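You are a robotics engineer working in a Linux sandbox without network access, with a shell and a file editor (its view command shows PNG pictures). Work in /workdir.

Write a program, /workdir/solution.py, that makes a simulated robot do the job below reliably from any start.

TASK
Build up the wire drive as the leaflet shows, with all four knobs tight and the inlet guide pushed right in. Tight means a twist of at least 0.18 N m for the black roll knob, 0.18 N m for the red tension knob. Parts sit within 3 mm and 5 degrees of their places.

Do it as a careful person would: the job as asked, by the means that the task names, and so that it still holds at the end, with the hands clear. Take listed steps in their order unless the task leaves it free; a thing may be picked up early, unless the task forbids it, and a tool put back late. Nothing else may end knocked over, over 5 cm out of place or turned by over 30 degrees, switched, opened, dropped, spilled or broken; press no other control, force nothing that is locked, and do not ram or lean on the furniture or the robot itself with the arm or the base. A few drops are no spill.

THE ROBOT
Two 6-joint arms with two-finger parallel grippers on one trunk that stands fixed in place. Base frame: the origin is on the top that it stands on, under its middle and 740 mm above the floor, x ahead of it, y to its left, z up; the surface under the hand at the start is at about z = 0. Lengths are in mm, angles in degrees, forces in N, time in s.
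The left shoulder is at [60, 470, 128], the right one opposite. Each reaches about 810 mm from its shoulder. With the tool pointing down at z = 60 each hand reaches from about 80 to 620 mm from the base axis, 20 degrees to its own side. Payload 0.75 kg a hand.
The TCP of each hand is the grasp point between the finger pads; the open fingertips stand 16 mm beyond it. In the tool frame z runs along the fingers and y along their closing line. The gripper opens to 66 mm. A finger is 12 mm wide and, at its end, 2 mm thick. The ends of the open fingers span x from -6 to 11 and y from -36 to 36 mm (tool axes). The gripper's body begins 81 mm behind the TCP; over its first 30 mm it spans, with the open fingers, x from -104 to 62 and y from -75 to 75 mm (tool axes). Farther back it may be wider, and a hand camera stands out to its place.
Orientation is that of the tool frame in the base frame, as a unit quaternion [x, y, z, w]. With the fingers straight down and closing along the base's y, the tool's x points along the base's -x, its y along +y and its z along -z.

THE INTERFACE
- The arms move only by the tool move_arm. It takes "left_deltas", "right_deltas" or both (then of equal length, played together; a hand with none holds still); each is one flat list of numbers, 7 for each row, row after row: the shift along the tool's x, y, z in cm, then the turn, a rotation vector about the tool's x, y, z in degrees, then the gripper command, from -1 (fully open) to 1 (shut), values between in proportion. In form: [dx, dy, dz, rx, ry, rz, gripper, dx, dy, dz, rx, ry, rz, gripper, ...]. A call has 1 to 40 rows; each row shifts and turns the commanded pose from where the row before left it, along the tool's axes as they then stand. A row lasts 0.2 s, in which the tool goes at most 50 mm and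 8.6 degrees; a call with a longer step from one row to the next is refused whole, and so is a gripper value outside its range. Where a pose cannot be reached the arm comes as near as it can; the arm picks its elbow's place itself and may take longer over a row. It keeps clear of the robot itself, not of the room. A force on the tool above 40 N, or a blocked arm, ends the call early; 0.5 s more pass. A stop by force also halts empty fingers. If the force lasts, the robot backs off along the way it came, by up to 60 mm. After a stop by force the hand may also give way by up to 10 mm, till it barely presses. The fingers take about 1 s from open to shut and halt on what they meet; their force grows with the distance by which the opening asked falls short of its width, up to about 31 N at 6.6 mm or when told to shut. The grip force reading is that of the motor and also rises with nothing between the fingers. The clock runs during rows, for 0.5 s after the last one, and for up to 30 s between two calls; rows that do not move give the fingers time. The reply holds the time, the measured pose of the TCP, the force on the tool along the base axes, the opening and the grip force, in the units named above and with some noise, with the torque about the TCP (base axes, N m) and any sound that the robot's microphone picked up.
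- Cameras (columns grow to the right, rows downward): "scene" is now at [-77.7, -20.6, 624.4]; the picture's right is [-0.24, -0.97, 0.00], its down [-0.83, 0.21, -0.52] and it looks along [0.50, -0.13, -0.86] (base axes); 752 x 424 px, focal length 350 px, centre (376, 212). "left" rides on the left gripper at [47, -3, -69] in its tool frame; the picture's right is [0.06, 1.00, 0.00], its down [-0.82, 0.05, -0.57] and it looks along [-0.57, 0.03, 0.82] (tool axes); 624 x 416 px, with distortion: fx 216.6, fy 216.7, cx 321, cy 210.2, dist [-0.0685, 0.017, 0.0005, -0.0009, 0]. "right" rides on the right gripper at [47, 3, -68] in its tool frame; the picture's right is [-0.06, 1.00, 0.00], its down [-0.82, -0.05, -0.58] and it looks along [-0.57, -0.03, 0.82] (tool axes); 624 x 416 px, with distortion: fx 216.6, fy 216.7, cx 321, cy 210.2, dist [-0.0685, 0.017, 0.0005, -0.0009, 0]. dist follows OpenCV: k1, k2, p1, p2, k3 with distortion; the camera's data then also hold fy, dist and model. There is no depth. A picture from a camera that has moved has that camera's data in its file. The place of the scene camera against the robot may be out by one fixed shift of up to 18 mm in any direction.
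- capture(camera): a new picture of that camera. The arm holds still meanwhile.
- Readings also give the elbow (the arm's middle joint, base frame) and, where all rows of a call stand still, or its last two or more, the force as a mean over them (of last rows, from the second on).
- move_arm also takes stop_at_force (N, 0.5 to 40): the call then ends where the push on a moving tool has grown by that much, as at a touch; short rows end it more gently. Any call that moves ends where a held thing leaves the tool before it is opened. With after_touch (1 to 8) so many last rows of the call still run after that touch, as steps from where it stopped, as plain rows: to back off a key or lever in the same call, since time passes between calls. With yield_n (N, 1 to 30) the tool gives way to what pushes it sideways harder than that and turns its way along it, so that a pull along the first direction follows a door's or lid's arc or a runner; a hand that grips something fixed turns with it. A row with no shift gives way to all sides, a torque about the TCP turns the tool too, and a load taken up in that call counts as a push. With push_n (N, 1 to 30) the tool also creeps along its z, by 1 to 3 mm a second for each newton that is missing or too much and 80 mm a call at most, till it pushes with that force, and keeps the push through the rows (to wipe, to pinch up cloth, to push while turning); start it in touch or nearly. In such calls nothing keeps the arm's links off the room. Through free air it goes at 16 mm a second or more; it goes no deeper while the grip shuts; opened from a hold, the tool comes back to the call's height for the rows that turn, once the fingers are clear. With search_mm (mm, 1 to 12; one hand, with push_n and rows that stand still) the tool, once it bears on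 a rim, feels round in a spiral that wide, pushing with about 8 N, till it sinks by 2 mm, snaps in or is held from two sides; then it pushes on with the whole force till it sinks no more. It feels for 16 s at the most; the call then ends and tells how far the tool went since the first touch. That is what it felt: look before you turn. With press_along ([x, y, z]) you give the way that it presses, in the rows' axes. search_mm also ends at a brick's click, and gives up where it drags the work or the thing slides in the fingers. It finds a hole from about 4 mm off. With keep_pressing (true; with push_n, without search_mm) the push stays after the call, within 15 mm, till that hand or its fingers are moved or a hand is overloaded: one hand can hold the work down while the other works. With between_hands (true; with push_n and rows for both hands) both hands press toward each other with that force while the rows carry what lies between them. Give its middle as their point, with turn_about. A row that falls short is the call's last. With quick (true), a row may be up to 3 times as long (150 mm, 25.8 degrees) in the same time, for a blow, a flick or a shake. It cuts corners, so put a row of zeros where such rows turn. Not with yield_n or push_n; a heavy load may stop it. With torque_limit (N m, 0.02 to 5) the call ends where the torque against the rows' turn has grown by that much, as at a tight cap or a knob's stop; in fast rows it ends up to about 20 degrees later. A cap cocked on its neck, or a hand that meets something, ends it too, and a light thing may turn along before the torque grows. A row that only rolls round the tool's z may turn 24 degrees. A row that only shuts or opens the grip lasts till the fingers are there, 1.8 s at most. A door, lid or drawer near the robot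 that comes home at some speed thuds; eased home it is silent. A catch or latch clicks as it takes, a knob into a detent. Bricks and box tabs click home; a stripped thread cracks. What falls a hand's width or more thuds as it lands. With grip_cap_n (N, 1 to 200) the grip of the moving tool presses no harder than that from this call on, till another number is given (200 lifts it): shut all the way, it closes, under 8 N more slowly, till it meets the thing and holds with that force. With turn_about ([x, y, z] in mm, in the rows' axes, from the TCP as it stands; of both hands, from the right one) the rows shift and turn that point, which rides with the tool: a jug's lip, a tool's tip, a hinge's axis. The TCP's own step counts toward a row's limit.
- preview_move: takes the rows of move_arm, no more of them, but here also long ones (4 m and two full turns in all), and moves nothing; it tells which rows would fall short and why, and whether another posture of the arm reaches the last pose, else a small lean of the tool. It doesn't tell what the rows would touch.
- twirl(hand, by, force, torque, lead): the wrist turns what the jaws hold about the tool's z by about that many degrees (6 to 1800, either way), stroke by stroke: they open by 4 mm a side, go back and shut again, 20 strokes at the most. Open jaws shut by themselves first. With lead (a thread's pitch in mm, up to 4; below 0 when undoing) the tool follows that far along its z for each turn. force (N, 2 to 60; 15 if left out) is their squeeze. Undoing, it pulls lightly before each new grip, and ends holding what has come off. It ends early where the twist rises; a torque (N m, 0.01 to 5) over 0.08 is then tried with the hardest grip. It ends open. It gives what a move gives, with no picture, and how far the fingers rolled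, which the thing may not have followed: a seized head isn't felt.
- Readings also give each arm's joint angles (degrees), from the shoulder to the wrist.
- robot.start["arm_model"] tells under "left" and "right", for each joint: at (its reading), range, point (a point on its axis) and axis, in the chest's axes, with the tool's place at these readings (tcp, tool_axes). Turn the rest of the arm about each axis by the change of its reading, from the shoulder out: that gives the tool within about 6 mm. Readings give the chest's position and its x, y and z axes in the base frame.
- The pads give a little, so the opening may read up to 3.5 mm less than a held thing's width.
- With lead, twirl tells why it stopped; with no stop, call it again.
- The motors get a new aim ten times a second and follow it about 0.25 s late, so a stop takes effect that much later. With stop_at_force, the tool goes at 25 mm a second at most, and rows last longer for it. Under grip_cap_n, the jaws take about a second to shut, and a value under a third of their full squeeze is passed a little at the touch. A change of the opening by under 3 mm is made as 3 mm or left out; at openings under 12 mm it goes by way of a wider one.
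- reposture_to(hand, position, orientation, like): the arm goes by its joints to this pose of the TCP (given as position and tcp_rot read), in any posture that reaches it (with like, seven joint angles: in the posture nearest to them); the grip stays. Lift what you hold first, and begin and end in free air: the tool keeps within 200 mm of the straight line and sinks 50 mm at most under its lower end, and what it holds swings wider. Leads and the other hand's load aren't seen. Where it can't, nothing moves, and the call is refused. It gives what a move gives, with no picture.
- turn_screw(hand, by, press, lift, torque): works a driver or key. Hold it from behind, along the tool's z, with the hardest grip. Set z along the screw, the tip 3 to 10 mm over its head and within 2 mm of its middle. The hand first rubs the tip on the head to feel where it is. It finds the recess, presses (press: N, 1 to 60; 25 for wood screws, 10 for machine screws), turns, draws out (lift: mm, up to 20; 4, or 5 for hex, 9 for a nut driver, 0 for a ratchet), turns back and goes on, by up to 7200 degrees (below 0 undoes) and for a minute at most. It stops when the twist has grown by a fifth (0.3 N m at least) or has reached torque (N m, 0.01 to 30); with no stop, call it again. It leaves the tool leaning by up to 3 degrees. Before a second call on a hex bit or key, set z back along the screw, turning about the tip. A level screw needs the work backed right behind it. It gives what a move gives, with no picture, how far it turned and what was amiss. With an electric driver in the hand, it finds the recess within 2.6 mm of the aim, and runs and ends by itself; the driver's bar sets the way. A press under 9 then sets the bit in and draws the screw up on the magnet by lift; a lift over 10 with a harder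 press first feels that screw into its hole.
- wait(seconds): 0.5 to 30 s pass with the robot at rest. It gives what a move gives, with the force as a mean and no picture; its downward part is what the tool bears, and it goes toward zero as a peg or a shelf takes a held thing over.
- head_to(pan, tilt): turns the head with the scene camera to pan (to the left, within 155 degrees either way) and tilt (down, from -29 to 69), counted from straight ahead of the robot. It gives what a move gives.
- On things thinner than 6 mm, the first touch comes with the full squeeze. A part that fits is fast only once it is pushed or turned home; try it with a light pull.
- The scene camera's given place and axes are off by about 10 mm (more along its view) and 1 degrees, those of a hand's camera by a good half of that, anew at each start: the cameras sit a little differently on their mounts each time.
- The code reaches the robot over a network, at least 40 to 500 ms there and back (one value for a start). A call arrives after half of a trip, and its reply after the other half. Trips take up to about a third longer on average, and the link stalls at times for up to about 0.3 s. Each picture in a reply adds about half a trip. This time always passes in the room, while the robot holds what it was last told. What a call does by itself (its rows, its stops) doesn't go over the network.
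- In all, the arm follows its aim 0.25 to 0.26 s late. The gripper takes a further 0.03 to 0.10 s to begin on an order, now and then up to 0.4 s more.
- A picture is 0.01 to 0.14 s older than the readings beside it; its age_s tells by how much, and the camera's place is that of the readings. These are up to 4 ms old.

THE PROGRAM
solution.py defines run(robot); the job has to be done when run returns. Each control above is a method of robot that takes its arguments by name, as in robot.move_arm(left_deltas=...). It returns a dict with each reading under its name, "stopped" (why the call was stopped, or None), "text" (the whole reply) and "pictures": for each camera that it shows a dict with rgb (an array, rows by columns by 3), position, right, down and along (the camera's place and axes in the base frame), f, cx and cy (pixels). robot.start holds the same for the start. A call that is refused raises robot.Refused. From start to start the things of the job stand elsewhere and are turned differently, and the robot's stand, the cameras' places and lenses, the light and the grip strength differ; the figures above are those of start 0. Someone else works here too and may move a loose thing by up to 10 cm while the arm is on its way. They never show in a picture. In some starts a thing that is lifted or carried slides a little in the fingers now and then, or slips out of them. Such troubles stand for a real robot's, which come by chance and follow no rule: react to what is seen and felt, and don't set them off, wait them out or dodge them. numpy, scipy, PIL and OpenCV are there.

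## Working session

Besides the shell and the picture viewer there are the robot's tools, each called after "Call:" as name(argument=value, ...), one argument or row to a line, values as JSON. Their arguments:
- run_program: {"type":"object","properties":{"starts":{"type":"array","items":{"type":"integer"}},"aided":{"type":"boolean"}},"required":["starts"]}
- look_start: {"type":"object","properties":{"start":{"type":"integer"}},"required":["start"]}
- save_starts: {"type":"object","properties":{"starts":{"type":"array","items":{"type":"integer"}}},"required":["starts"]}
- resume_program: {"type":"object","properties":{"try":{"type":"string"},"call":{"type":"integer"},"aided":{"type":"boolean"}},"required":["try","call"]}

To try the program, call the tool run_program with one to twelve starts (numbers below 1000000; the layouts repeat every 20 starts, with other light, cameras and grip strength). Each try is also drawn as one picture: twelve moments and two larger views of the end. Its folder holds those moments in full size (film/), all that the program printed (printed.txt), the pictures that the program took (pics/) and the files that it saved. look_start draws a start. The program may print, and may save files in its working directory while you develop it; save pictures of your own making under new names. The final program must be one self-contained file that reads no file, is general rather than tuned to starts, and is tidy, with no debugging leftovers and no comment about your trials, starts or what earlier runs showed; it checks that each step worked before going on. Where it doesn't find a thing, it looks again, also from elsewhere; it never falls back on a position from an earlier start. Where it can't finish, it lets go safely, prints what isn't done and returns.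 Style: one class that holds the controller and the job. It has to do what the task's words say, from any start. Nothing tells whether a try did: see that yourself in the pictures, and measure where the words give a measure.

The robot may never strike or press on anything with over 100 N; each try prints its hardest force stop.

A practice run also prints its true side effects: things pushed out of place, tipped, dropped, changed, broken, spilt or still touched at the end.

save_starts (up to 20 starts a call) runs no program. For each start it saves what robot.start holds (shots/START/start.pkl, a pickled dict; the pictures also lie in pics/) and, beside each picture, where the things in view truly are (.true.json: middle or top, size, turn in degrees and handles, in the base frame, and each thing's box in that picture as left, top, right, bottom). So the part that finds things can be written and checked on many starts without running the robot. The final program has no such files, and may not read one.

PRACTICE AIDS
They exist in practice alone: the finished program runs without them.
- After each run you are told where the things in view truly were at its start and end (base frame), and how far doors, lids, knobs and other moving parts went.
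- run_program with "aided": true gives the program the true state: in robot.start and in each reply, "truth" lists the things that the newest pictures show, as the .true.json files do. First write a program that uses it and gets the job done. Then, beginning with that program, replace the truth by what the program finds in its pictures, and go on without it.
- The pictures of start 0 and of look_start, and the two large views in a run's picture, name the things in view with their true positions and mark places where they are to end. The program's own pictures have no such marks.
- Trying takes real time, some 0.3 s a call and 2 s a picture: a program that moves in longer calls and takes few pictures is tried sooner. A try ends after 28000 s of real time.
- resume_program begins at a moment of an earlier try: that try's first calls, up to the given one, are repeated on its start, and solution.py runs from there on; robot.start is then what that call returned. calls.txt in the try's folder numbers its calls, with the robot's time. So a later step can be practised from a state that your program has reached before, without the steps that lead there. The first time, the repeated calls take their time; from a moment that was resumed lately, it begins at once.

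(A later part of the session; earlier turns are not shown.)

```bash
cd /workdir/src; cat d_ctrl.py
```

```text
# ---------------------------------------------------------------- the controller and the job

CALIBRATION_VIEWS = [(0, 75, 260), (45, 60, 220), (90, 45, 220), (90, 70, 190), (135, 60, 200),
                     (180, 75, 200), (0, 50, 200), (-45, 70, 200), (60, 30, 230),
                     (30, 40, 220), (100, 30, 200), (65, 50, 190), (15, 30, 230), (70, 20, 280)]
SURVEY_VIEWS = [(400, 330, 0), (430, 120, 40), (430, 0, 110), (220, 60, 70), (130, 200, 130)]
HEAD_POSES = [(0, 60), (20, 55), (-20, 55), (0, 69)]
STROKE = (-160, 165)  # The wrist's angles at the two ends of a turn of a knob.
THREAD_PITCH = 1.25
TIGHT, TWIST_DOUBT = 0.18, 0.09  # N m: the twist asked for, and how far its reading may be out.


class WireDriveBuilder:
    def __init__(self, robot):
        self.robot = robot
        self.now = robot.start
        self.opening = {hand: 66.0 for hand in SIDE}
        self.lag = {hand: np.zeros(6) for hand in SIDE}
        # The drive's x, y, z and yaw; then for each arm six joint offsets and its camera's mounting error.
        self.state = np.zeros(28)
        self.doubt = spread(30, 30, 1, 4, *[1.5, 1.5, 1.5, 3, 3, 3, 8, 8, 8, 0.7, 0.7, 0.7] * 2)
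        self.wood, self.scene_error = {}, np.eye(4)
        self.steps, self.scenery, self.fitted, self.loose = list(STEPS), [], [], []
        self.held = dict.fromkeys(SIDE)
        self.troubled = set()  # The kinds that have had a setback, so that a part of them may have fallen over.
        self.tried = []  # The poses of the tools in which the present step has been tried.
        self.bumps = []  # The goals on the way to which a hand has met something.

    # ------------------------------------------------------------ what the robot knows of itself

    def arm_errors(self, hand, state=None):
        state = self.state if state is None else state
        return state[4:16] if hand == 'left' else state[16:]

    def drive(self, state=None):
        state = self.state if state is None else state
        return shift(*state[:3]) @ turn('z', state[3])

    def mount(self, hand, state=None):
        return CAMERA_MOUNT[hand] @ twist(self.arm_errors(hand, state)[6:])

    def angles(self, hand):
        """The joint angles as read; the tool's pose gives them more finely than the list of joints."""
        pose = shift(*self.now[hand + '_position'])
        pose[:3, :3] = Rotation.from_quat(self.now[hand + '_tcp_rot']).as_matrix()
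        q = joints(hand, pose)
        return np.delete(self.now[hand + '_joint angles'], 2) if q is None else q

    def pose_at(self, hand, q, state=None):
        return forward(hand, q + self.arm_errors(hand, state)[:6])

    def tool(self, hand, state=None):
        return self.pose_at(hand, self.angles(hand), state)

    def camera(self, hand, state=None):
        return self.tool(hand, state) @ self.mount(hand, state)

    def width(self, hand):
        return self.now[hand + '_width']

    def solve(self, hand, pose, margin=2):
        """The joint readings at which the tool truly has that pose; None if it is out of reach."""
        q = joints(hand, pose)
        if q is None:
            return None
        q = q - self.arm_errors(hand)[:6]
        inside = (q > JOINT_LOW + margin).all() and (q < JOINT_HIGH - margin).all()
        return q if inside and q[2] > ELBOW_BEND + 4 * margin else None

    # ------------------------------------------------------------ moving

    def rows(self, hand, path, hold=0):
        """The rows that take the joints along the path, each joint led by as much as its friction."""
        q, lag = self.angles(hand), self.lag[hand]
        moving = np.ptp([q, *path], axis=0) > 0.03
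        grip = float(1 - self.opening[hand] / 33)
        aim, rows = motor_aim(hand, q, lag), []
        for following in path:
            lag = np.where(moving, -np.sign(following - q), lag)
            q, before, aim = following, aim, motor_aim(hand, following, lag)
            rows.append([*map(float, np.round(untwist(inv(before) @ aim), 4) / [10, 10, 10, 1, 1, 1]), grip])
        return rows + [[0.0] * 6 + [grip]] * hold, lag

    def follow(self, hand, path, hold=1, **options):
        """Runs the path; returns whether it ran to its end."""
        rows, self.lag[hand] = self.rows(hand, path, hold)
        for first in range(0, len(rows), 40):
            self.now = self.robot.move_arm(**{hand + '_deltas': sum(rows[first:first + 40], [])}, **options)
            if self.now['stopped']:
                return False
        return True

    def path(self, hand, goal, step, start=None):
        """Joint readings on a straight way to the goal, easing in and out, with at most step mm a row."""
        q0, q1 = self.angles(hand) if start is None else start, self.solve(hand, goal, 0.5)
        if q1 is None:
            raise RuntimeError('a pose is out of reach of the %s arm' % hand)
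        origin = self.pose_at(hand, q0)
        count = int(1.3 * max(apart(origin, goal), 6 * abs(q1 - q0).max(), 5 * askew(origin, goal)) / step) + 1
        pace = np.minimum(np.minimum(np.arange(count) + 1, np.arange(count, 0, -1)), 3)
        path = []
        for share in np.cumsum(pace) / pace.sum():
            blend = q0 + (q1 - q0) * share
            pose = self.pose_at(hand, blend)
            pose[:3, 3] = origin[:3, 3] + (goal - origin)[:3, 3] * share
            if apart(origin, goal) < 130:
                pose[:3, :3] = self.lean_between(origin, goal, pose, share)
            q = self.solve(hand, pose, 0.5)
            path.append(blend if q is None or abs(q - blend).max() > 40 else q)
        return path

    @staticmethod
    def lean_between(origin, goal, pose, share):
        """The pose's axes, leant so that its z lies that share of the way between the origin's and the goal's."""
        wanted = unit(origin[:3, 2] + (goal - origin)[:3, 2] * share)
        return cv2.Rodrigues(np.cross(pose[:3, 2], wanted))[0] @ pose[:3, :3]

    def move(self, hand, goal, step=25, **options):
        return self.follow(hand, self.path(hand, goal, step), **options)

    def settle(self, hand, goal, within, tries):
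        """Corrects the tool's place till it is that near the goal sideways, unless something bars the way."""
        for attempt in range(tries):
            miss = self.tool(hand)[:3, 3] - goal[:3, 3]
            if np.hypot(*miss[:2]) < within and abs(miss[2]) < 3 * within:
                break
            short = shift(*miss * 0.4 * (attempt > 1))  # Full corrections can set the arm swinging to and fro.
            if np.linalg.norm(self.now[hand + '_wrist_force']) > 20 or not self.move(hand, short @ goal, 10):
                break

    def relax(self, hand):
        """Takes the push off the tool, by making the place where it stands its command."""
        self.lag[hand] = np.zeros(6)
        aim = motor_aim(hand, self.angles(hand), self.lag[hand])
        try:
            self.now = self.robot.reposture_to(hand=hand, position=aim[:3, 3].tolist(),
                                               orientation=Rotation.from_matrix(aim[:3, :3]).as_quat().tolist(),
                                               like=list(self.now[hand + '_joint angles']))
        except self.robot.Refused:
            self.note('RELAX REFUSED')
            self.follow(hand, [], hold=5, yield_n=1)

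    def set_jaws(self, hand, opening, hold=0, **options):
        self.opening[hand] = float(np.clip(opening, 0, 66))
        self.follow(hand, [], hold=1 + hold, **options)

    def roll(self, hand):
        return SIDE[hand] * self.angles(hand)[5]

    def rolling(self, hand, angles):
        """The path on which the wrist alone turns to those angles, clockwise as the tool looks."""
        return [np.r_[self.angles(hand)[:5], SIDE[hand] * angle] for angle in angles]

    def roll_to(self, hand, angle, step=23, **options):
        count = int(abs(angle - self.roll(hand)) / step) + 1
        return self.follow(hand, self.rolling(hand, np.linspace(self.roll(hand), angle, count + 1)[1:]), **options)

    def press(self, hand, direction, force, path=(), hold=2, **options):
        """Pushes in that direction (base axes) with that force, while following the path."""
        ahead = self.solve(hand, shift(*3 * direction) @ self.tool(hand), -5)
        along = unit((inv(forward(hand, self.angles(hand))) @ forward(hand, ahead))[:3, 3])
        self.lag[hand] = np.where(abs(ahead - self.angles(hand)) > 0.05, np.sign(self.angles(hand) - ahead),
                                  self.lag[hand])
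        return self.follow(hand, list(path), hold, push_n=force, press_along=along.tolist(), **options)

    def robot_allows(self, hand, path):
        """Whether the arm can go that way without meeting the robot itself."""
        rows, _ = self.rows(hand, path[::-1][::len(path) // 24 + 1][::-1])
        return 'every row is in reach' in self.robot.preview_move(**{hand + '_deltas': sum(rows, [])})

    def obstacles(self, *without):
        shapes = [shape_of(part) for part in self.loose if not any(part is other for other in without)]
        return sum(shapes, placed(DRIVE + self.fitted, self.drive()) + self.scenery)

    def room(self, tools, opening, obstacles, load=None):
        """For each pose of the tool, the least distance of the hand and its load from the obstacles."""
        points, margins = hand_points(opening)
        if load is not None:
            corners = hull(placed(SHAPES[load['kind']], load['grip']))
            points, margins = np.vstack([points, corners]), np.r_[margins, np.zeros(len(corners))]
        points = np.array([apply(tool, points) for tool in tools])
        low, high = points.min((0, 1)) - 30, points.max((0, 1)) + 30
        near = [solid for solid in obstacles
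                if np.linalg.norm(np.clip(solid['at'][:3, 3], low, high) - solid['at'][:3, 3]) < solid['size']]
        gaps = gap_to(near, points.reshape(-1, 3)).reshape(len(tools), -1)
        return (np.minimum(gaps, points[..., 2] + 30 * (margins < 5)) - margins).min(1)

    def raised(self, hand, pose, height):
        """The pose lifted to that height, and drawn toward the shoulder as far as the arm's reach needs."""
        back = unit((shoulder(hand) - pose[:3, 3]) * [1, 1, 0])
        for pull in range(0, 200, 4):
            lifted = shift(*back[:2] * pull, max(0, height - pose[2, 3])) @ pose
            if self.solve(hand, lifted, 3) is not None:
                return lifted
        return pose

    def above(self, hand, pose, rise):
        """The pose lifted straight up by that much, or as far as the arm reaches."""
        lifted = (shift(z=height) @ pose for height in np.arange(rise, 0, -3))
        return next((tool for tool in lifted if self.solve(hand, tool, 1) is not None), pose)

    def way_out(self, hand, pose, obstacles):
        """The pose, shifted aside if something hangs over it, from which the tool can rise straight up."""
        for aside in [0 * UP] + [turn('z', angle)[:3, 0] * far for far in (20, 40) for angle in range(0, 360, 45)]:
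            stops = np.array([0 * UP, aside / 2] + [aside + height * UP for height in range(0, 72, 6)])
            room = self.room([shift(*stop) @ pose for stop in stops], self.width(hand), obstacles, self.held[hand])
            needed = np.minimum(10, room[0] + 0.2 * np.linalg.norm(stops, axis=1))
            if min(room - needed) > -2 and self.solve(hand, shift(*aside) @ pose) is not None:
                return shift(*aside) @ pose
        return pose

    def route(self, hand, goal):
        """The lowest way to the goal that keeps clear of the things and of the robot; None if there is none."""
        start, obstacles, routes = self.tool(hand), self.obstacles(), []
        first, last = self.way_out(hand, start, obstacles), self.way_out(hand, goal, obstacles)
        ways = [[]] * int(apart(start, goal) < 90)
        for places in ([], [(300, 230)], [(330, 100)], [(330, 380)]):
            stops = [first, *[self.facing(hand, [x, -y * SIDE[hand], 0]) for x, y in places], last]
            ways += [[first, *[self.raised(hand, stop, height) for stop in stops], last]
                     for height in (95, 135, 175, 215)]
        for stops in ways:
            path = [self.angles(hand)]
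            for stop in [*stops, goal]:
                if stop is goal or abs(untwist(inv(self.pose_at(hand, path[-1])) @ stop)).max() > 3:
                    path += self.path(hand, stop, 28, path[-1])
            tools = [self.pose_at(hand, q) for q in path]
            room = self.room(tools, self.width(hand), obstacles, self.held[hand])
            lack = max(min(14, room[0] + 0.2 * apart(tool, start), room[-1] + 0.2 * apart(tool, goal)) - gap
                       for tool, gap in zip(tools, room))
            if lack < 2 and self.robot_allows(hand, path[1:]):
                return path[1:]
            if lack >= 2 and room.min() > min(5, room[0], room[-1]) - 1.5:
                routes.append((lack, path[1:]))
        return next((path for _, path in sorted(routes, key=lambda route: route[0])
                     if self.robot_allows(hand, path)), None)

    @staticmethod
    def facing(hand, place):
        """A tool that points down at that place with its wrist at rest."""
        return shift(*place) @ turn('z', np.degrees(np.arctan2(*(place - shoulder(hand))[1::-1]))) @ DOWN

    def travel(self, hand, goal):
        path = self.route(hand, goal)
        if path is None or sum(apart(goal, other) < 50 for other in self.bumps) > 1:
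            raise RuntimeError('the %s hand has no clear way' % hand)
        if not self.follow(hand, path, hold=2):
            self.bumps += [goal] * ('force' in self.now['stopped'])
            raise RuntimeError(self.now['stopped'])

    def rest_pose(self, hand):
        return shift(250, -370 * SIDE[hand], 240) @ DOWN

    def park(self, hand):
        if apart(self.tool(hand), self.rest_pose(hand)) > 30:
            path = self.route(hand, self.rest_pose(hand))
            if path is None or not self.follow(hand, path):
                self.move(hand, self.raised(hand, self.tool(hand), 240))
                self.move(hand, self.rest_pose(hand))

    # ------------------------------------------------------------ looking

    def look(self, camera):
        view = dict(self.robot.capture(camera=camera)['pictures'][camera])
        view['edges'] = edge_channels(view['rgb'])
        if camera in SIDE:
            view['pose'] = self.camera(camera)
            view['free'] = ~finger_mask(view, self.mount(camera), self.width(camera))
        else:
            view['pose'] = shift(*view['position'])
            axes = np.transpose([view['right'], view['down'], view['along']])
            view['pose'][:3, :3] = Rotation.from_matrix(axes).as_matrix()
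            view['pose'] = self.scene_error @ view['pose']
            view['free'] = np.ones(view['rgb'].shape[:2], bool)
        if camera not in self.wood:
            self.wood[camera] = wood_tone(view)
        view['like'] = likenesses(view['rgb'], self.wood[camera])
        return view

    def linearise(self, predict, state):
        pose = predict(state)
        slopes = [untwist(inv(pose) @ predict(state + d)) / 0.01 for d in np.eye(len(state)) * 0.01]
        return pose, np.transpose(slopes)

    def learn(self, predict, noise, fit):
        """Fits a pose that the state predicts, and corrects the state by it (a Kalman step)."""
        prior, slopes = self.linearise(predict, self.state)
        expected = slopes @ self.doubt @ slopes.T + noise
        pose, covariance, share = fit(prior, expected)
        if share < 0.6:
            return prior, share
        measured = np.linalg.inv(np.linalg.inv(covariance) - 0.999999 * np.linalg.inv(expected))
        seen = pose @ twist(measured @ np.linalg.solve(expected, untwist(inv(prior) @ pose)))
        state = self.state
        for _ in range(3):
            prior, slopes = self.linearise(predict, state)
            gain = self.doubt @ slopes.T @ np.linalg.inv(slopes @ self.doubt @ slopes.T + noise + measured)
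            state = self.state + gain @ (untwist(inv(prior) @ seen) + slopes @ (state - self.state))
        doubt = self.doubt - gain @ slopes @ self.doubt
        self.state, self.doubt = state, (doubt + doubt.T) / 2
        return pose, share

    def see_fingers(self, hand):
        """Finds how the hand's camera sits, from its own fingers in the picture."""
        view = self.look(hand)
        dark = -np.clip(view['edges'][..., 0], 0, 90)
        edges = finger_edges(self.width(hand))

        def fit(prior, expected):
            def edges_at(pose):
                return edges[lookup(np.ones(dark.shape, bool), project(view, apply(pose, edges[:, :3])))]
            return fit_edges(view, edges_at, prior, expected, (24, 16, 8, 4), (2.5, 2), dark)
        return self.learn(lambda state: inv(self.mount(hand, state)), spread(*[0.15] * 3, *[0.05] * 3), fit)[1]

    def learn_from_drive(self, hand, view, hidden=()):
        """Corrects the state by the drive's edges; returns its pose in the camera's frame, and how well they fit."""
        def fit(prior, expected):
            unsure, start, coarse = np.sqrt(expected.diagonal()[:3].max()), None, ()
            if unsure > 4:
                start, coarse = inv(view['pose']) @ find_drive(view)[0], (25, 15, 8)
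            elif unsure > 1:
                coarse = (12, 6)
            first, cool = prior if start is None else start, -view['edges'][..., 1].copy()
            if coarse:
                first = fit_edges(view, lambda pose: visible_edges(view, [PLATE], pose, [*BLOCKS, *hidden]),
                                  prior, expected, coarse, (), cool, first)[0]
            return fit_edges(view, lambda pose: visible_edges(view, DRIVE, pose, hidden),
                             prior, expected, (), (6, 3, 2, 2) if coarse else (4, 2.5, 2), start=first)
        return self.learn(lambda state: inv(self.camera(hand, state)) @ self.drive(state),
                          spread(0.3, 0.3, 0.4, 0.1, 0.1, 0.1), fit)

    def see_drive(self, hand, view, screens):
        """The drive's pose as this hand sees it from where it stands."""
        hidden = placed(screens, inv(self.drive())) + self.fitted
        pose, share = self.learn_from_drive(hand, view, hidden)
        if share < 0.8:  # An arm's errors change with its posture, so the drive may lie some mm aside.
            fits = [fit_edges(view, lambda at: visible_edges(view, DRIVE, at, hidden), pose,
                              spread(2, 2, 2, 0.3, 0.3, 0.3), start=pose @ shift(*aside))
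                    for aside in 3.5 * np.r_[np.eye(3), -np.eye(3)]]
            better, _, more = max(fits, key=lambda fit: fit[2])
            self.note('drive', hand, 'share %.2f wide %.2f' % (share, more), untwist(inv(pose) @ better))
            pose = better if more > max(0.6, share + 0.1) else pose
        view['pose'] = self.camera(hand)
        return view['pose'] @ pose

    def visit(self, hand, target, heading, dip, distance):
        """Brings the hand's camera to see the target from that way and distance; returns whether it could."""
        eye = shift(*target) @ turn('z', heading * SIDE[hand]) @ turn('y', dip) @ shift(-distance)
        goal = eye @ turn('y', -69) @ DOWN @ shift(-47, 0, 69)
        if goal[2, 3] < 125 or self.solve(hand, goal, 4) is None or self.room([goal], 66, self.obstacles())[0] < 20:
            return False
        path = self.route(hand, goal)
        return path is not None and self.follow(hand, path, hold=2)

    def calibrate(self, hand):
        """Learns the errors of an arm and its camera by looking at the drive from many sides."""
        known = self.state, self.doubt
        for first in (0, 3, 6):
            self.state, self.doubt = known
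            for opening in (30, 66):
                self.set_jaws(hand, opening, hold=2)
                self.see_fingers(hand)
            shares = []
            for heading, dip, distance in np.roll(CALIBRATION_VIEWS, -first, 0):
                if len(shares) < 9 and any(self.visit(hand, apply(self.drive(), [0, -0.7 * nearer * SIDE[hand], 55]),
                                                      heading, dip, distance + 0.4 * nearer)
                                           for nearer in (0, 30, 60, 100, 140)):
                    shares.append(self.learn_from_drive(hand, self.look(hand))[1])
            self.note('calibrated', hand, np.array(shares))
            if np.sum(np.array(shares) > 0.6) >= max(3, 0.6 * len(shares)):
                return
        raise RuntimeError('the %s hand does not get a clear sight of the drive' % hand)
```

```bash
cd /workdir/src; sed -n 1,330p e_job.py
```

```text
    def begin(self):
        """Finds the drive, the leaflet and the parts, and learns how the arms truly stand."""
        for hand in SIDE:
            self.move(hand, self.rest_pose(hand))
        for pan, tilt in HEAD_POSES:
            self.now = self.robot.head_to(pan=pan, tilt=tilt)
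            view = self.look('scene')
            drive, score = find_drive(view)
            self.note('drive %.2f' % score, 'leaflet %.2f' % find_leaflet(view)[1])
            if score > 0.25:
                break
        else:
            raise RuntimeError('the drive is not in sight')
        self.state[:4] = *drive[:3, 3], yaw_of(drive)
        self.scenery = placed(LEAFLET, find_leaflet(view)[0]) + [find_wall(view)]
        for hand in SIDE:
            self.calibrate(hand)
            self.park(hand)
        self.scene_error = shift(*(self.drive()[:2, 3] - drive[:2, 3] - [3, 0]))
        self.scenery = placed(self.scenery, self.scene_error)
        self.survey()

    # ------------------------------------------------------------ the loose parts

    def see_standing(self, view, kind, pose, colour, screens):
        """A part on the table as its edges show it near that pose, scored by its colours and edges."""
        leaning = kind != UPRIGHT[kind] and PERIOD[kind]
        doubt = spread(2, 2, 1.5, 2, 5, 8) if leaning else spread(2, 2, 0.7, 0.3, 0.3, 6 if PERIOD[kind] else 0.01)
        best = pose, 0.0
        for x, y in ((0, 0), (2, 0), (-2, 0), (0, 2), (0, -2)):
            best = max(best, self.see_shape(view, kind, shift(x, y) @ pose, doubt, screens), key=lambda fit: fit[1])
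            if best[1] > 0.9 * CLEARNESS[kind] or colour < 0.5:
                break
        clearness = min(1.1, best[1] / CLEARNESS[kind])
        return dict(kind=kind, pose=best[0] if leaning else levelled(best[0]), clearness=clearness,
                    score=colour * clearness)

    def notice(self, view, wanted=None):
        """Brings the list of loose parts up to date with this picture; the wanted one stays only if it is seen."""
        def credible(part):
            expected = wanted is not None and part['kind'] == wanted['kind'] and overlap(part, wanted)
            least = 0.28 if UPRIGHT[part['kind']] in lost else 0.42
            plain = part['clearness'] > 0.55 if expected else part['clearness'] > 0.7 and part['score'] > least
            return plain and in_workspace(part) and gap_to(built + self.scenery, middle_of(part))[0] > 5
        built, eye = placed(DRIVE + self.fitted, self.drive()), view['pose'][:3, 3]
        view['clear'] = view['free'] & ~covered(view, built + self.scenery)
        if wanted is not None and all(ray_entry(solid, eye, middle_of(wanted)) > 1 for solid in built):
            view['clear'] |= view['free'] & covered(view, shape_of(wanted))
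        needed, lost = {step['kind'] for step in self.steps}, self.missing() & self.troubled
        sought = [kind for kind in SHAPES if kind in needed or UPRIGHT[kind] in needed & self.troubled]
        found, kept = find_parts(view, sought, 0.3 if lost else 0.4), []
        for part in self.loose:
            kind, shown = part['kind'], seen_at(view, view['clear'], hull(shape_of(part))).mean()
            if part is wanted or shown > 0.9 and np.linalg.norm(middle_of(part) - eye) < 1.8 * eye[2]:
                turns = (0, -10, 10) if PERIOD[kind] else (0,)
                matches = [best_match(view, kind, part['pose'] @ turn('z', angle), 9, turns)
                           for angle in ((0, 180) if kind == 'pressure arm' else (0,))]
                found += [(kind, pose, max(colour, 0.5 + colour / 10)) for pose, colour in matches if colour > 0.15]
                if part is wanted or max(colour for _, colour in matches) < 0.25:
                    continue
            kept.append(part)
        seen = list(filter(credible, (self.see_standing(view, *sighting, built) for sighting in found)))
        if wanted: self.note('loose', [(p['kind'], p['pose'][:3, 3], round(yaw_of(p['pose'])), round(p['score'], 2)) for p in sorted(seen, key=lambda p: -p['score']) if overlap(p, wanted)][:1])
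        kept = [part for part in kept if not any(new['kind'] == part['kind'] and overlap(new, part) for new in seen)]
        self.loose = []
        for part in sorted(kept + seen, key=lambda p: -p['score'] - 0.3 * (UPRIGHT[p['kind']] == 'pressure arm')):
            if not any(overlap(part, other) for other in self.loose):
                self.loose.append(part)

    def forget(self, part):
        self.loose = [other for other in self.loose if not overlap(part, other)]

    def missing(self):
        """The kinds of which fewer parts are known than are still needed."""
        needed = [step['kind'] for step in self.steps]
        known = [UPRIGHT[part['kind']] for part in self.loose if part['kind'] in needed or part['score'] > 0.5]
        return {kind for kind in needed if known.count(kind) < needed.count(kind)}

    def survey(self, thorough=False):
        """Looks the table over with the head, and then with the hands for as long as parts are missing."""
        for hand in SIDE:
            self.park(hand)
        self.notice(self.look('scene'))
        self.note('survey', self.missing(), [(p['kind'][:7], *p['pose'][:2, 3].round(), round(p['score'], 2)) for p in self.loose])
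        for hand in SIDE:
            for x, y, heading in SURVEY_VIEWS:
                if (thorough or self.missing()) and self.visit(hand, [x, -y * SIDE[hand], 0], heading, 60, 300):
                    self.notice(self.look(hand))
                    self.note('survey', hand, x, y, self.missing(), len(self.loose))
            self.park(hand)

    def see_shape(self, view, kind, pose, doubt, screens=(), reach=5):
        """Fits a part's edges in the picture; returns its pose and the share of them that was found."""
        def fit(shape):
            return fit_edges(view, lambda at: visible_edges(view, shape, at, hidden),
                             inv(view['pose']) @ pose, doubt, (), (reach, 3, 2, 2))
        hidden = placed(screens, inv(pose))
        shapes = [SHAPES[kind]] + [ROLLED_INLET] * (kind == 'inlet guide')
        found, _, share = max(map(fit, shapes), key=lambda result: result[2])
        return view['pose'] @ found, share

    def see_loose(self, hand, part):
        """Looks at a part from nearby; returns it as now seen, or None if it is not there."""
        self.notice(self.look(hand), part)
        return next((other for other in self.loose if other['kind'] == part['kind']
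                     and np.linalg.norm(middle_of(other) - middle_of(part)) < 25), None)

    def holds(self, hand):
        return self.held[hand] is not None and -5 < self.width(hand) - self.held[hand]['width'] < 3

    def see_held(self, hand, view):
        """Finds how the held part sits in the fingers; returns whether the picture shows it."""
        if not self.holds(hand):
            raise RuntimeError('the part is not in the fingers')
        part, tool = self.held[hand], view['pose'] @ inv(self.mount(hand))
        kind = part['kind']
        doubt = spread_at(spread(2, 0.5, 1.5, 1, 0.7 if 'knob' in kind else 3, 1.5), part['grip'])
        screens = placed(BLOCKS, self.drive())
        pose, share = self.see_shape(view, kind, tool @ part['grip'], doubt, screens)
        if share < 0.8 * CLEARNESS[kind]:
            fits = [self.see_shape(view, kind, tool @ slide @ part['grip'], doubt, screens) for slide in SLIDES]
            pose, share = max([(pose, share)] + [fit for fit in fits if fit[1] > share + 0.12], key=lambda fit: fit[1])
        self.note('held', kind, 'share %.2f' % share, untwist(inv(tool) @ pose @ inv(part['grip'])), 'w', self.width(hand))
        if share < 0.6 * CLEARNESS[kind]:
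            return False
        part['grip'] = inv(tool) @ pose
        return True

    def outward(self, step):
        """The way out of the step's seat, in the base's axes."""
        return self.drive()[:3, :3] @ step['out']

    def see_seated(self, plan, step):
        """Whether the step's part is seen on its seat; if so, the plan gets the seat and the part's gap from it."""
        kind, out, view = step['kind'], self.outward(step), self.look(plan['hand'])
        drive = self.see_drive(plan['hand'], view, placed(SHAPES[kind], self.drive() @ step['seat']))
        seat, fits = drive @ step['seat'], []
        for gap in np.arange(0, step['depth'], 3.5):
            play = 0.3 + gap / 10
            doubt = spread(0.3, 0.3, 2.3, play, play, 12 if kind == 'inlet guide' else play)
            fits.append(self.see_shape(view, kind, shift(*out * gap) @ seat,
                                       spread_at(doubt, inv(LYING)) if kind == 'inlet guide' else doubt,
                                       placed(self.fitted + BLOCKS, drive), 4))
        pose, share = max(fits, key=lambda fit: fit[1])
        middle = hull(SHAPES[kind]).mean(0)
        miss = apply(pose, middle) - apply(seat, middle)
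        self.note('seated %.1f share %.2f' % (miss @ out, share))
        if share < 0.66 * CLEARNESS[kind]:
            return False
        plan['seat'], plan['gap'] = shift(*miss - (miss @ out) * out) @ seat, miss @ out
        return True

    # ------------------------------------------------------------ choosing how to hold a part

    def strain(self, hand, tool):
        """A cost for a pose of the tool that grows near the ends of the arm's range."""
        q = self.solve(hand, tool, 3)
        if q is None:
            return np.inf
        return (max(0, 55 - q[2]) / 15 + max(0, 42 - q[2]) / 4 + max(0, abs(q[5]) - 120) / 30
                + max(0, q[2] - 140) / 4 + max(0, q[0] - 73) / 2)

    def stances(self, hand, grip, pose, way, obstacles, taking=False):
        """The tool's poses with their costs, cheapest first, in which it can hold a part there and leave that way."""
        found = []
        for angle in range(0, 360, grip['spin']):
            square = pose @ turn('z', angle) @ inv(grip['pose'])
            pivot = shift(*(square @ FINGERTIPS)[:3, 3])
            for skew in grip['skews'] if taking else (0,):
                tool = pivot @ turn('z', skew) @ inv(pivot) @ square
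                cost = (self.strain(hand, tool) + self.strain(hand, shift(*way) @ tool)) / 2 + abs(skew) / 3
                cost += sum(apart(tool, other) < 25 and askew(tool, other) < 20 for other in self.tried) ** 2
                found += [(cost, tool)] * int(cost < np.inf)
        if not found:
            return []
        room = np.minimum(*[self.room([shift(*way * share) @ tool for _, tool in found], grip['width'] + 9, obstacles)
                            for share in (0, 0.5)])
        return sorted([(cost + max(0, 6 - gap) / 2, tool) for (cost, tool), gap in zip(found, room) if gap > -0.5],
                      key=lambda stance: stance[0])

    def options(self, kind, pose, way, obstacles, among=None):
        """The stances of each hand and grip (by its number) that can hold a part there; all of them to take it."""
        keys = [(hand, n) for hand in SIDE for n in range(len(GRIPS[kind]))] if among is None else among
        found = {(hand, n): self.stances(hand, GRIPS[kind][n], pose, way, obstacles, among is None) for hand, n in keys}
        return {key: stances for key, stances in found.items() if stances}

    def seat_options(self, step):
        among = [(hand, n) for hand in SIDE for n, grip in enumerate(GRIPS[step['kind']]) if grip['fits']]
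        options = self.options(step['kind'], self.drive() @ step['seat'], self.outward(step) * (step['depth'] + 8),
                               self.obstacles(), among)
        return {key: [(2 * cost, tool) for cost, tool in stances] for key, stances in options.items()}

    def take_options(self, part):
        return self.options(part['kind'], part['pose'], LIFT, self.obstacles(part))

    @staticmethod
    def pairings(part, takes, puts, cost=0.0):
        """A plan for each hand and grip that can both take the part and put it."""
        ways, cost = GRIPS[part['kind']], cost + 10 * max(0, 0.6 - part['score'])
        return [dict(part=part, hand=hand, grip=ways[n], takes=takes[hand, n], puts=puts[hand, n],
                     cost=cost + ways[n]['cost'] + takes[hand, n][0][0] + puts[hand, n][0][0])
                for hand, n in takes if (hand, n) in puts]

    @staticmethod
    def free_spots(kind, obstacles, near):
        """Poses on the table, the nearest first, at which a part would stand well clear of other things."""
        corners = hull(SHAPES[kind])
        places = np.mgrid[140:480:20, -340:341:20, 10:11].reshape(3, -1).T
        places = places[gap_to(obstacles, places) > np.linalg.norm(np.ptp(corners, axis=0)[:2]) / 2 + 30]
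        spots = []
        for place in places[np.argsort(np.linalg.norm(places - near, axis=1))]:
            if all(np.linalg.norm(place - other) > 40 for other in spots):
                spots.append(place)
        return [shift(x, y) @ turn('z', angle) @ shift(*-corners.mean(0)[:2])
                for x, y, _ in spots for angle in range(0, PERIOD[kind] or 1, 45)]

    def detours(self, part, seats, avoid=()):
        """Plans that set the part down at a free place from which it can be brought to its seat."""
        takes, obstacles, plans = self.take_options(part), self.obstacles(part), []
        for spot in self.free_spots(part['kind'], [*obstacles, *avoid], [220, 0, 0]) if takes else ():
            onward = self.pairings(part, self.options(part['kind'], spot, LIFT, obstacles, seats), seats)
            if onward:
                puts = self.options(part['kind'], spot, LIFT, obstacles, takes)
                plans += self.pairings(part, takes, puts, 5 + min(plan['cost'] for plan in onward))
            if len(plans) > 60:
                break
        return [dict(plan, staging=True) for plan in plans]

    def rightings(self, part):
        """Plans that tip a fallen part toward upright, or first move it to where that can be done."""
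        obstacles, puts = self.obstacles(part), {}
        spots = self.free_spots(part['kind'], obstacles, [280, 0, 0])
        spots = [spot for spot in spots if spot[0, 3] > 190 and yaw_of(spot) == 0][:12]
        for hand in SIDE:
            for n, grip in enumerate(GRIPS[part['kind']]):
                stances = [stance for spot in spots * ('tipped' in grip)
                           for stance in self.stances(hand, grip['tipped'], spot, LIFT, obstacles)]
                if stances:
                    puts[hand, n] = sorted(stances, key=lambda stance: stance[0])
        plans = self.pairings(part, self.take_options(part), puts)
        return [dict(plan, staging=True) for plan in plans] + self.detours(part, puts)

    def clearings(self, part):
        """Plans that move a neighbour out of the way of a part."""
        plans, hemmed = [], len(self.take_options(part))
        for other in self.loose:
            steps = [step for step in self.steps if step['kind'] == other['kind']]
            if other is not part and steps and apart(other['pose'], part['pose']) < 150:
                gain = len(self.options(part['kind'], part['pose'], LIFT, self.obstacles(part, other))) - hemmed
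                cost = apart(other['pose'], part['pose']) / 20 + 10 * (gain == 0)
                detours = self.detours(other, self.seat_options(steps[0]), [rod(110, 0, 20, 'wood', part['pose'])])
                plans += [dict(plan, cost=plan['cost'] + cost) for plan in detours]
        return plans

    def allowed(self, hand, stances):
        """The first of the stances that the arm can take without meeting the robot itself."""
        self.park(OTHER[hand])
        for _, tool in stances[:6]:
            path = self.path(hand, self.raised(hand, tool, 150), 120)
            if self.robot_allows(hand, path + self.path(hand, tool, 60, path[-1])):
                return tool
        return None

    def first_allowed(self, plans):
        for plan in sorted(plans, key=lambda plan: plan['cost'])[:10]:
            plan['take'] = self.allowed(plan['hand'], plan['takes'])
            plan['put'] = None if plan['take'] is None else self.allowed(plan['hand'], plan['puts'])
            if plan['put'] is not None:
                return plan
        return None

    def choose(self, step):
        """The best plan that brings a part to the step's seat, or helps toward that; None if there is none."""
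        seats, parts = self.seat_options(step), [part for part in self.loose if part['kind'] == step['kind']][:3]
        fallen = [part for part in self.loose if part['kind'] != step['kind'] == UPRIGHT[part['kind']]][:2]
        direct = [plan for part in parts for plan in self.pairings(part, self.take_options(part), seats)]
        return (self.first_allowed([plan for plan in direct if plan['cost'] < 5])
                or self.first_allowed(direct + [plan for part in parts for plan in self.detours(part, seats)])
                or self.first_allowed([plan for part in fallen for plan in self.rightings(part)])
                or self.first_allowed([plan for part in parts + fallen for plan in self.clearings(part)]))

    # ------------------------------------------------------------ taking and setting down

    def grasp(self, hand, kind, grip, tool):
        """Lowers the open fingers round a part and shuts them on it."""
        free = True
        if self.tool(hand)[2, 3] > tool[2, 3] + 12:
            self.set_jaws(hand, grip['width'] + 13)
            self.settle(hand, self.above(hand, tool, 28), 1.5, 2)
            free = self.move(hand, self.above(hand, tool, 4), 8, stop_at_force=20)
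        if free:
            self.settle(hand, tool, 0.9, 7)
        self.note('at grasp', untwist(inv(tool) @ self.tool(hand)))
        if not free or apart(tool, self.tool(hand)) > 5.5:
            self.relax(hand)
            self.rise(hand)
            raise RuntimeError('the fingers met something on their way down')
        self.set_jaws(hand, 0, hold=2)
        seen = inv(self.tool(hand)) @ tool @ grip['pose']
        self.held[hand] = dict(kind=kind, width=grip['width'], meant=grip, on_seat=False,
                               grip=shift(y=(grip['pose'] - seen)[1, 3]) @ seen)
        if not self.holds(hand):
            raise RuntimeError('the fingers did not get hold of the part')

    def take(self, plan):
        """Picks the part up; returns False if it no longer lies as the plan has it."""
        hand, grip = plan['hand'], plan['grip']
        self.tried.append(plan['take'])
        self.set_jaws(hand, grip['width'] + 26)
        self.travel(hand, shift(*LIFT) @ plan['take'])
        part = self.see_loose(hand, plan['part'])
        if part is None:
            return False
        stances = self.stances(hand, grip, part['pose'], LIFT, self.obstacles(part), True)
        tools = [tool for _, tool in stances if apart(tool, plan['take']) < 20
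                 and askew(tool, plan['take']) < (15 if PERIOD[part['kind']] else 8)]
        if not tools:
            return False
        self.grasp(hand, part['kind'], grip, tools[0])
        self.forget(part)
        self.move(hand, shift(z=20) @ tools[0], 6, hold=2)
        if not plan.get('staging'):
            self.check_grip(hand, self.look(hand))
        return True

    def check_grip(self, hand, view):
        """Makes sure that the held part is seen, and has not slid too far in the fingers to be fitted."""
        if not self.see_held(hand, view):
            raise RuntimeError('it does not show how the part sits in the fingers')
        part = self.held[hand]
```

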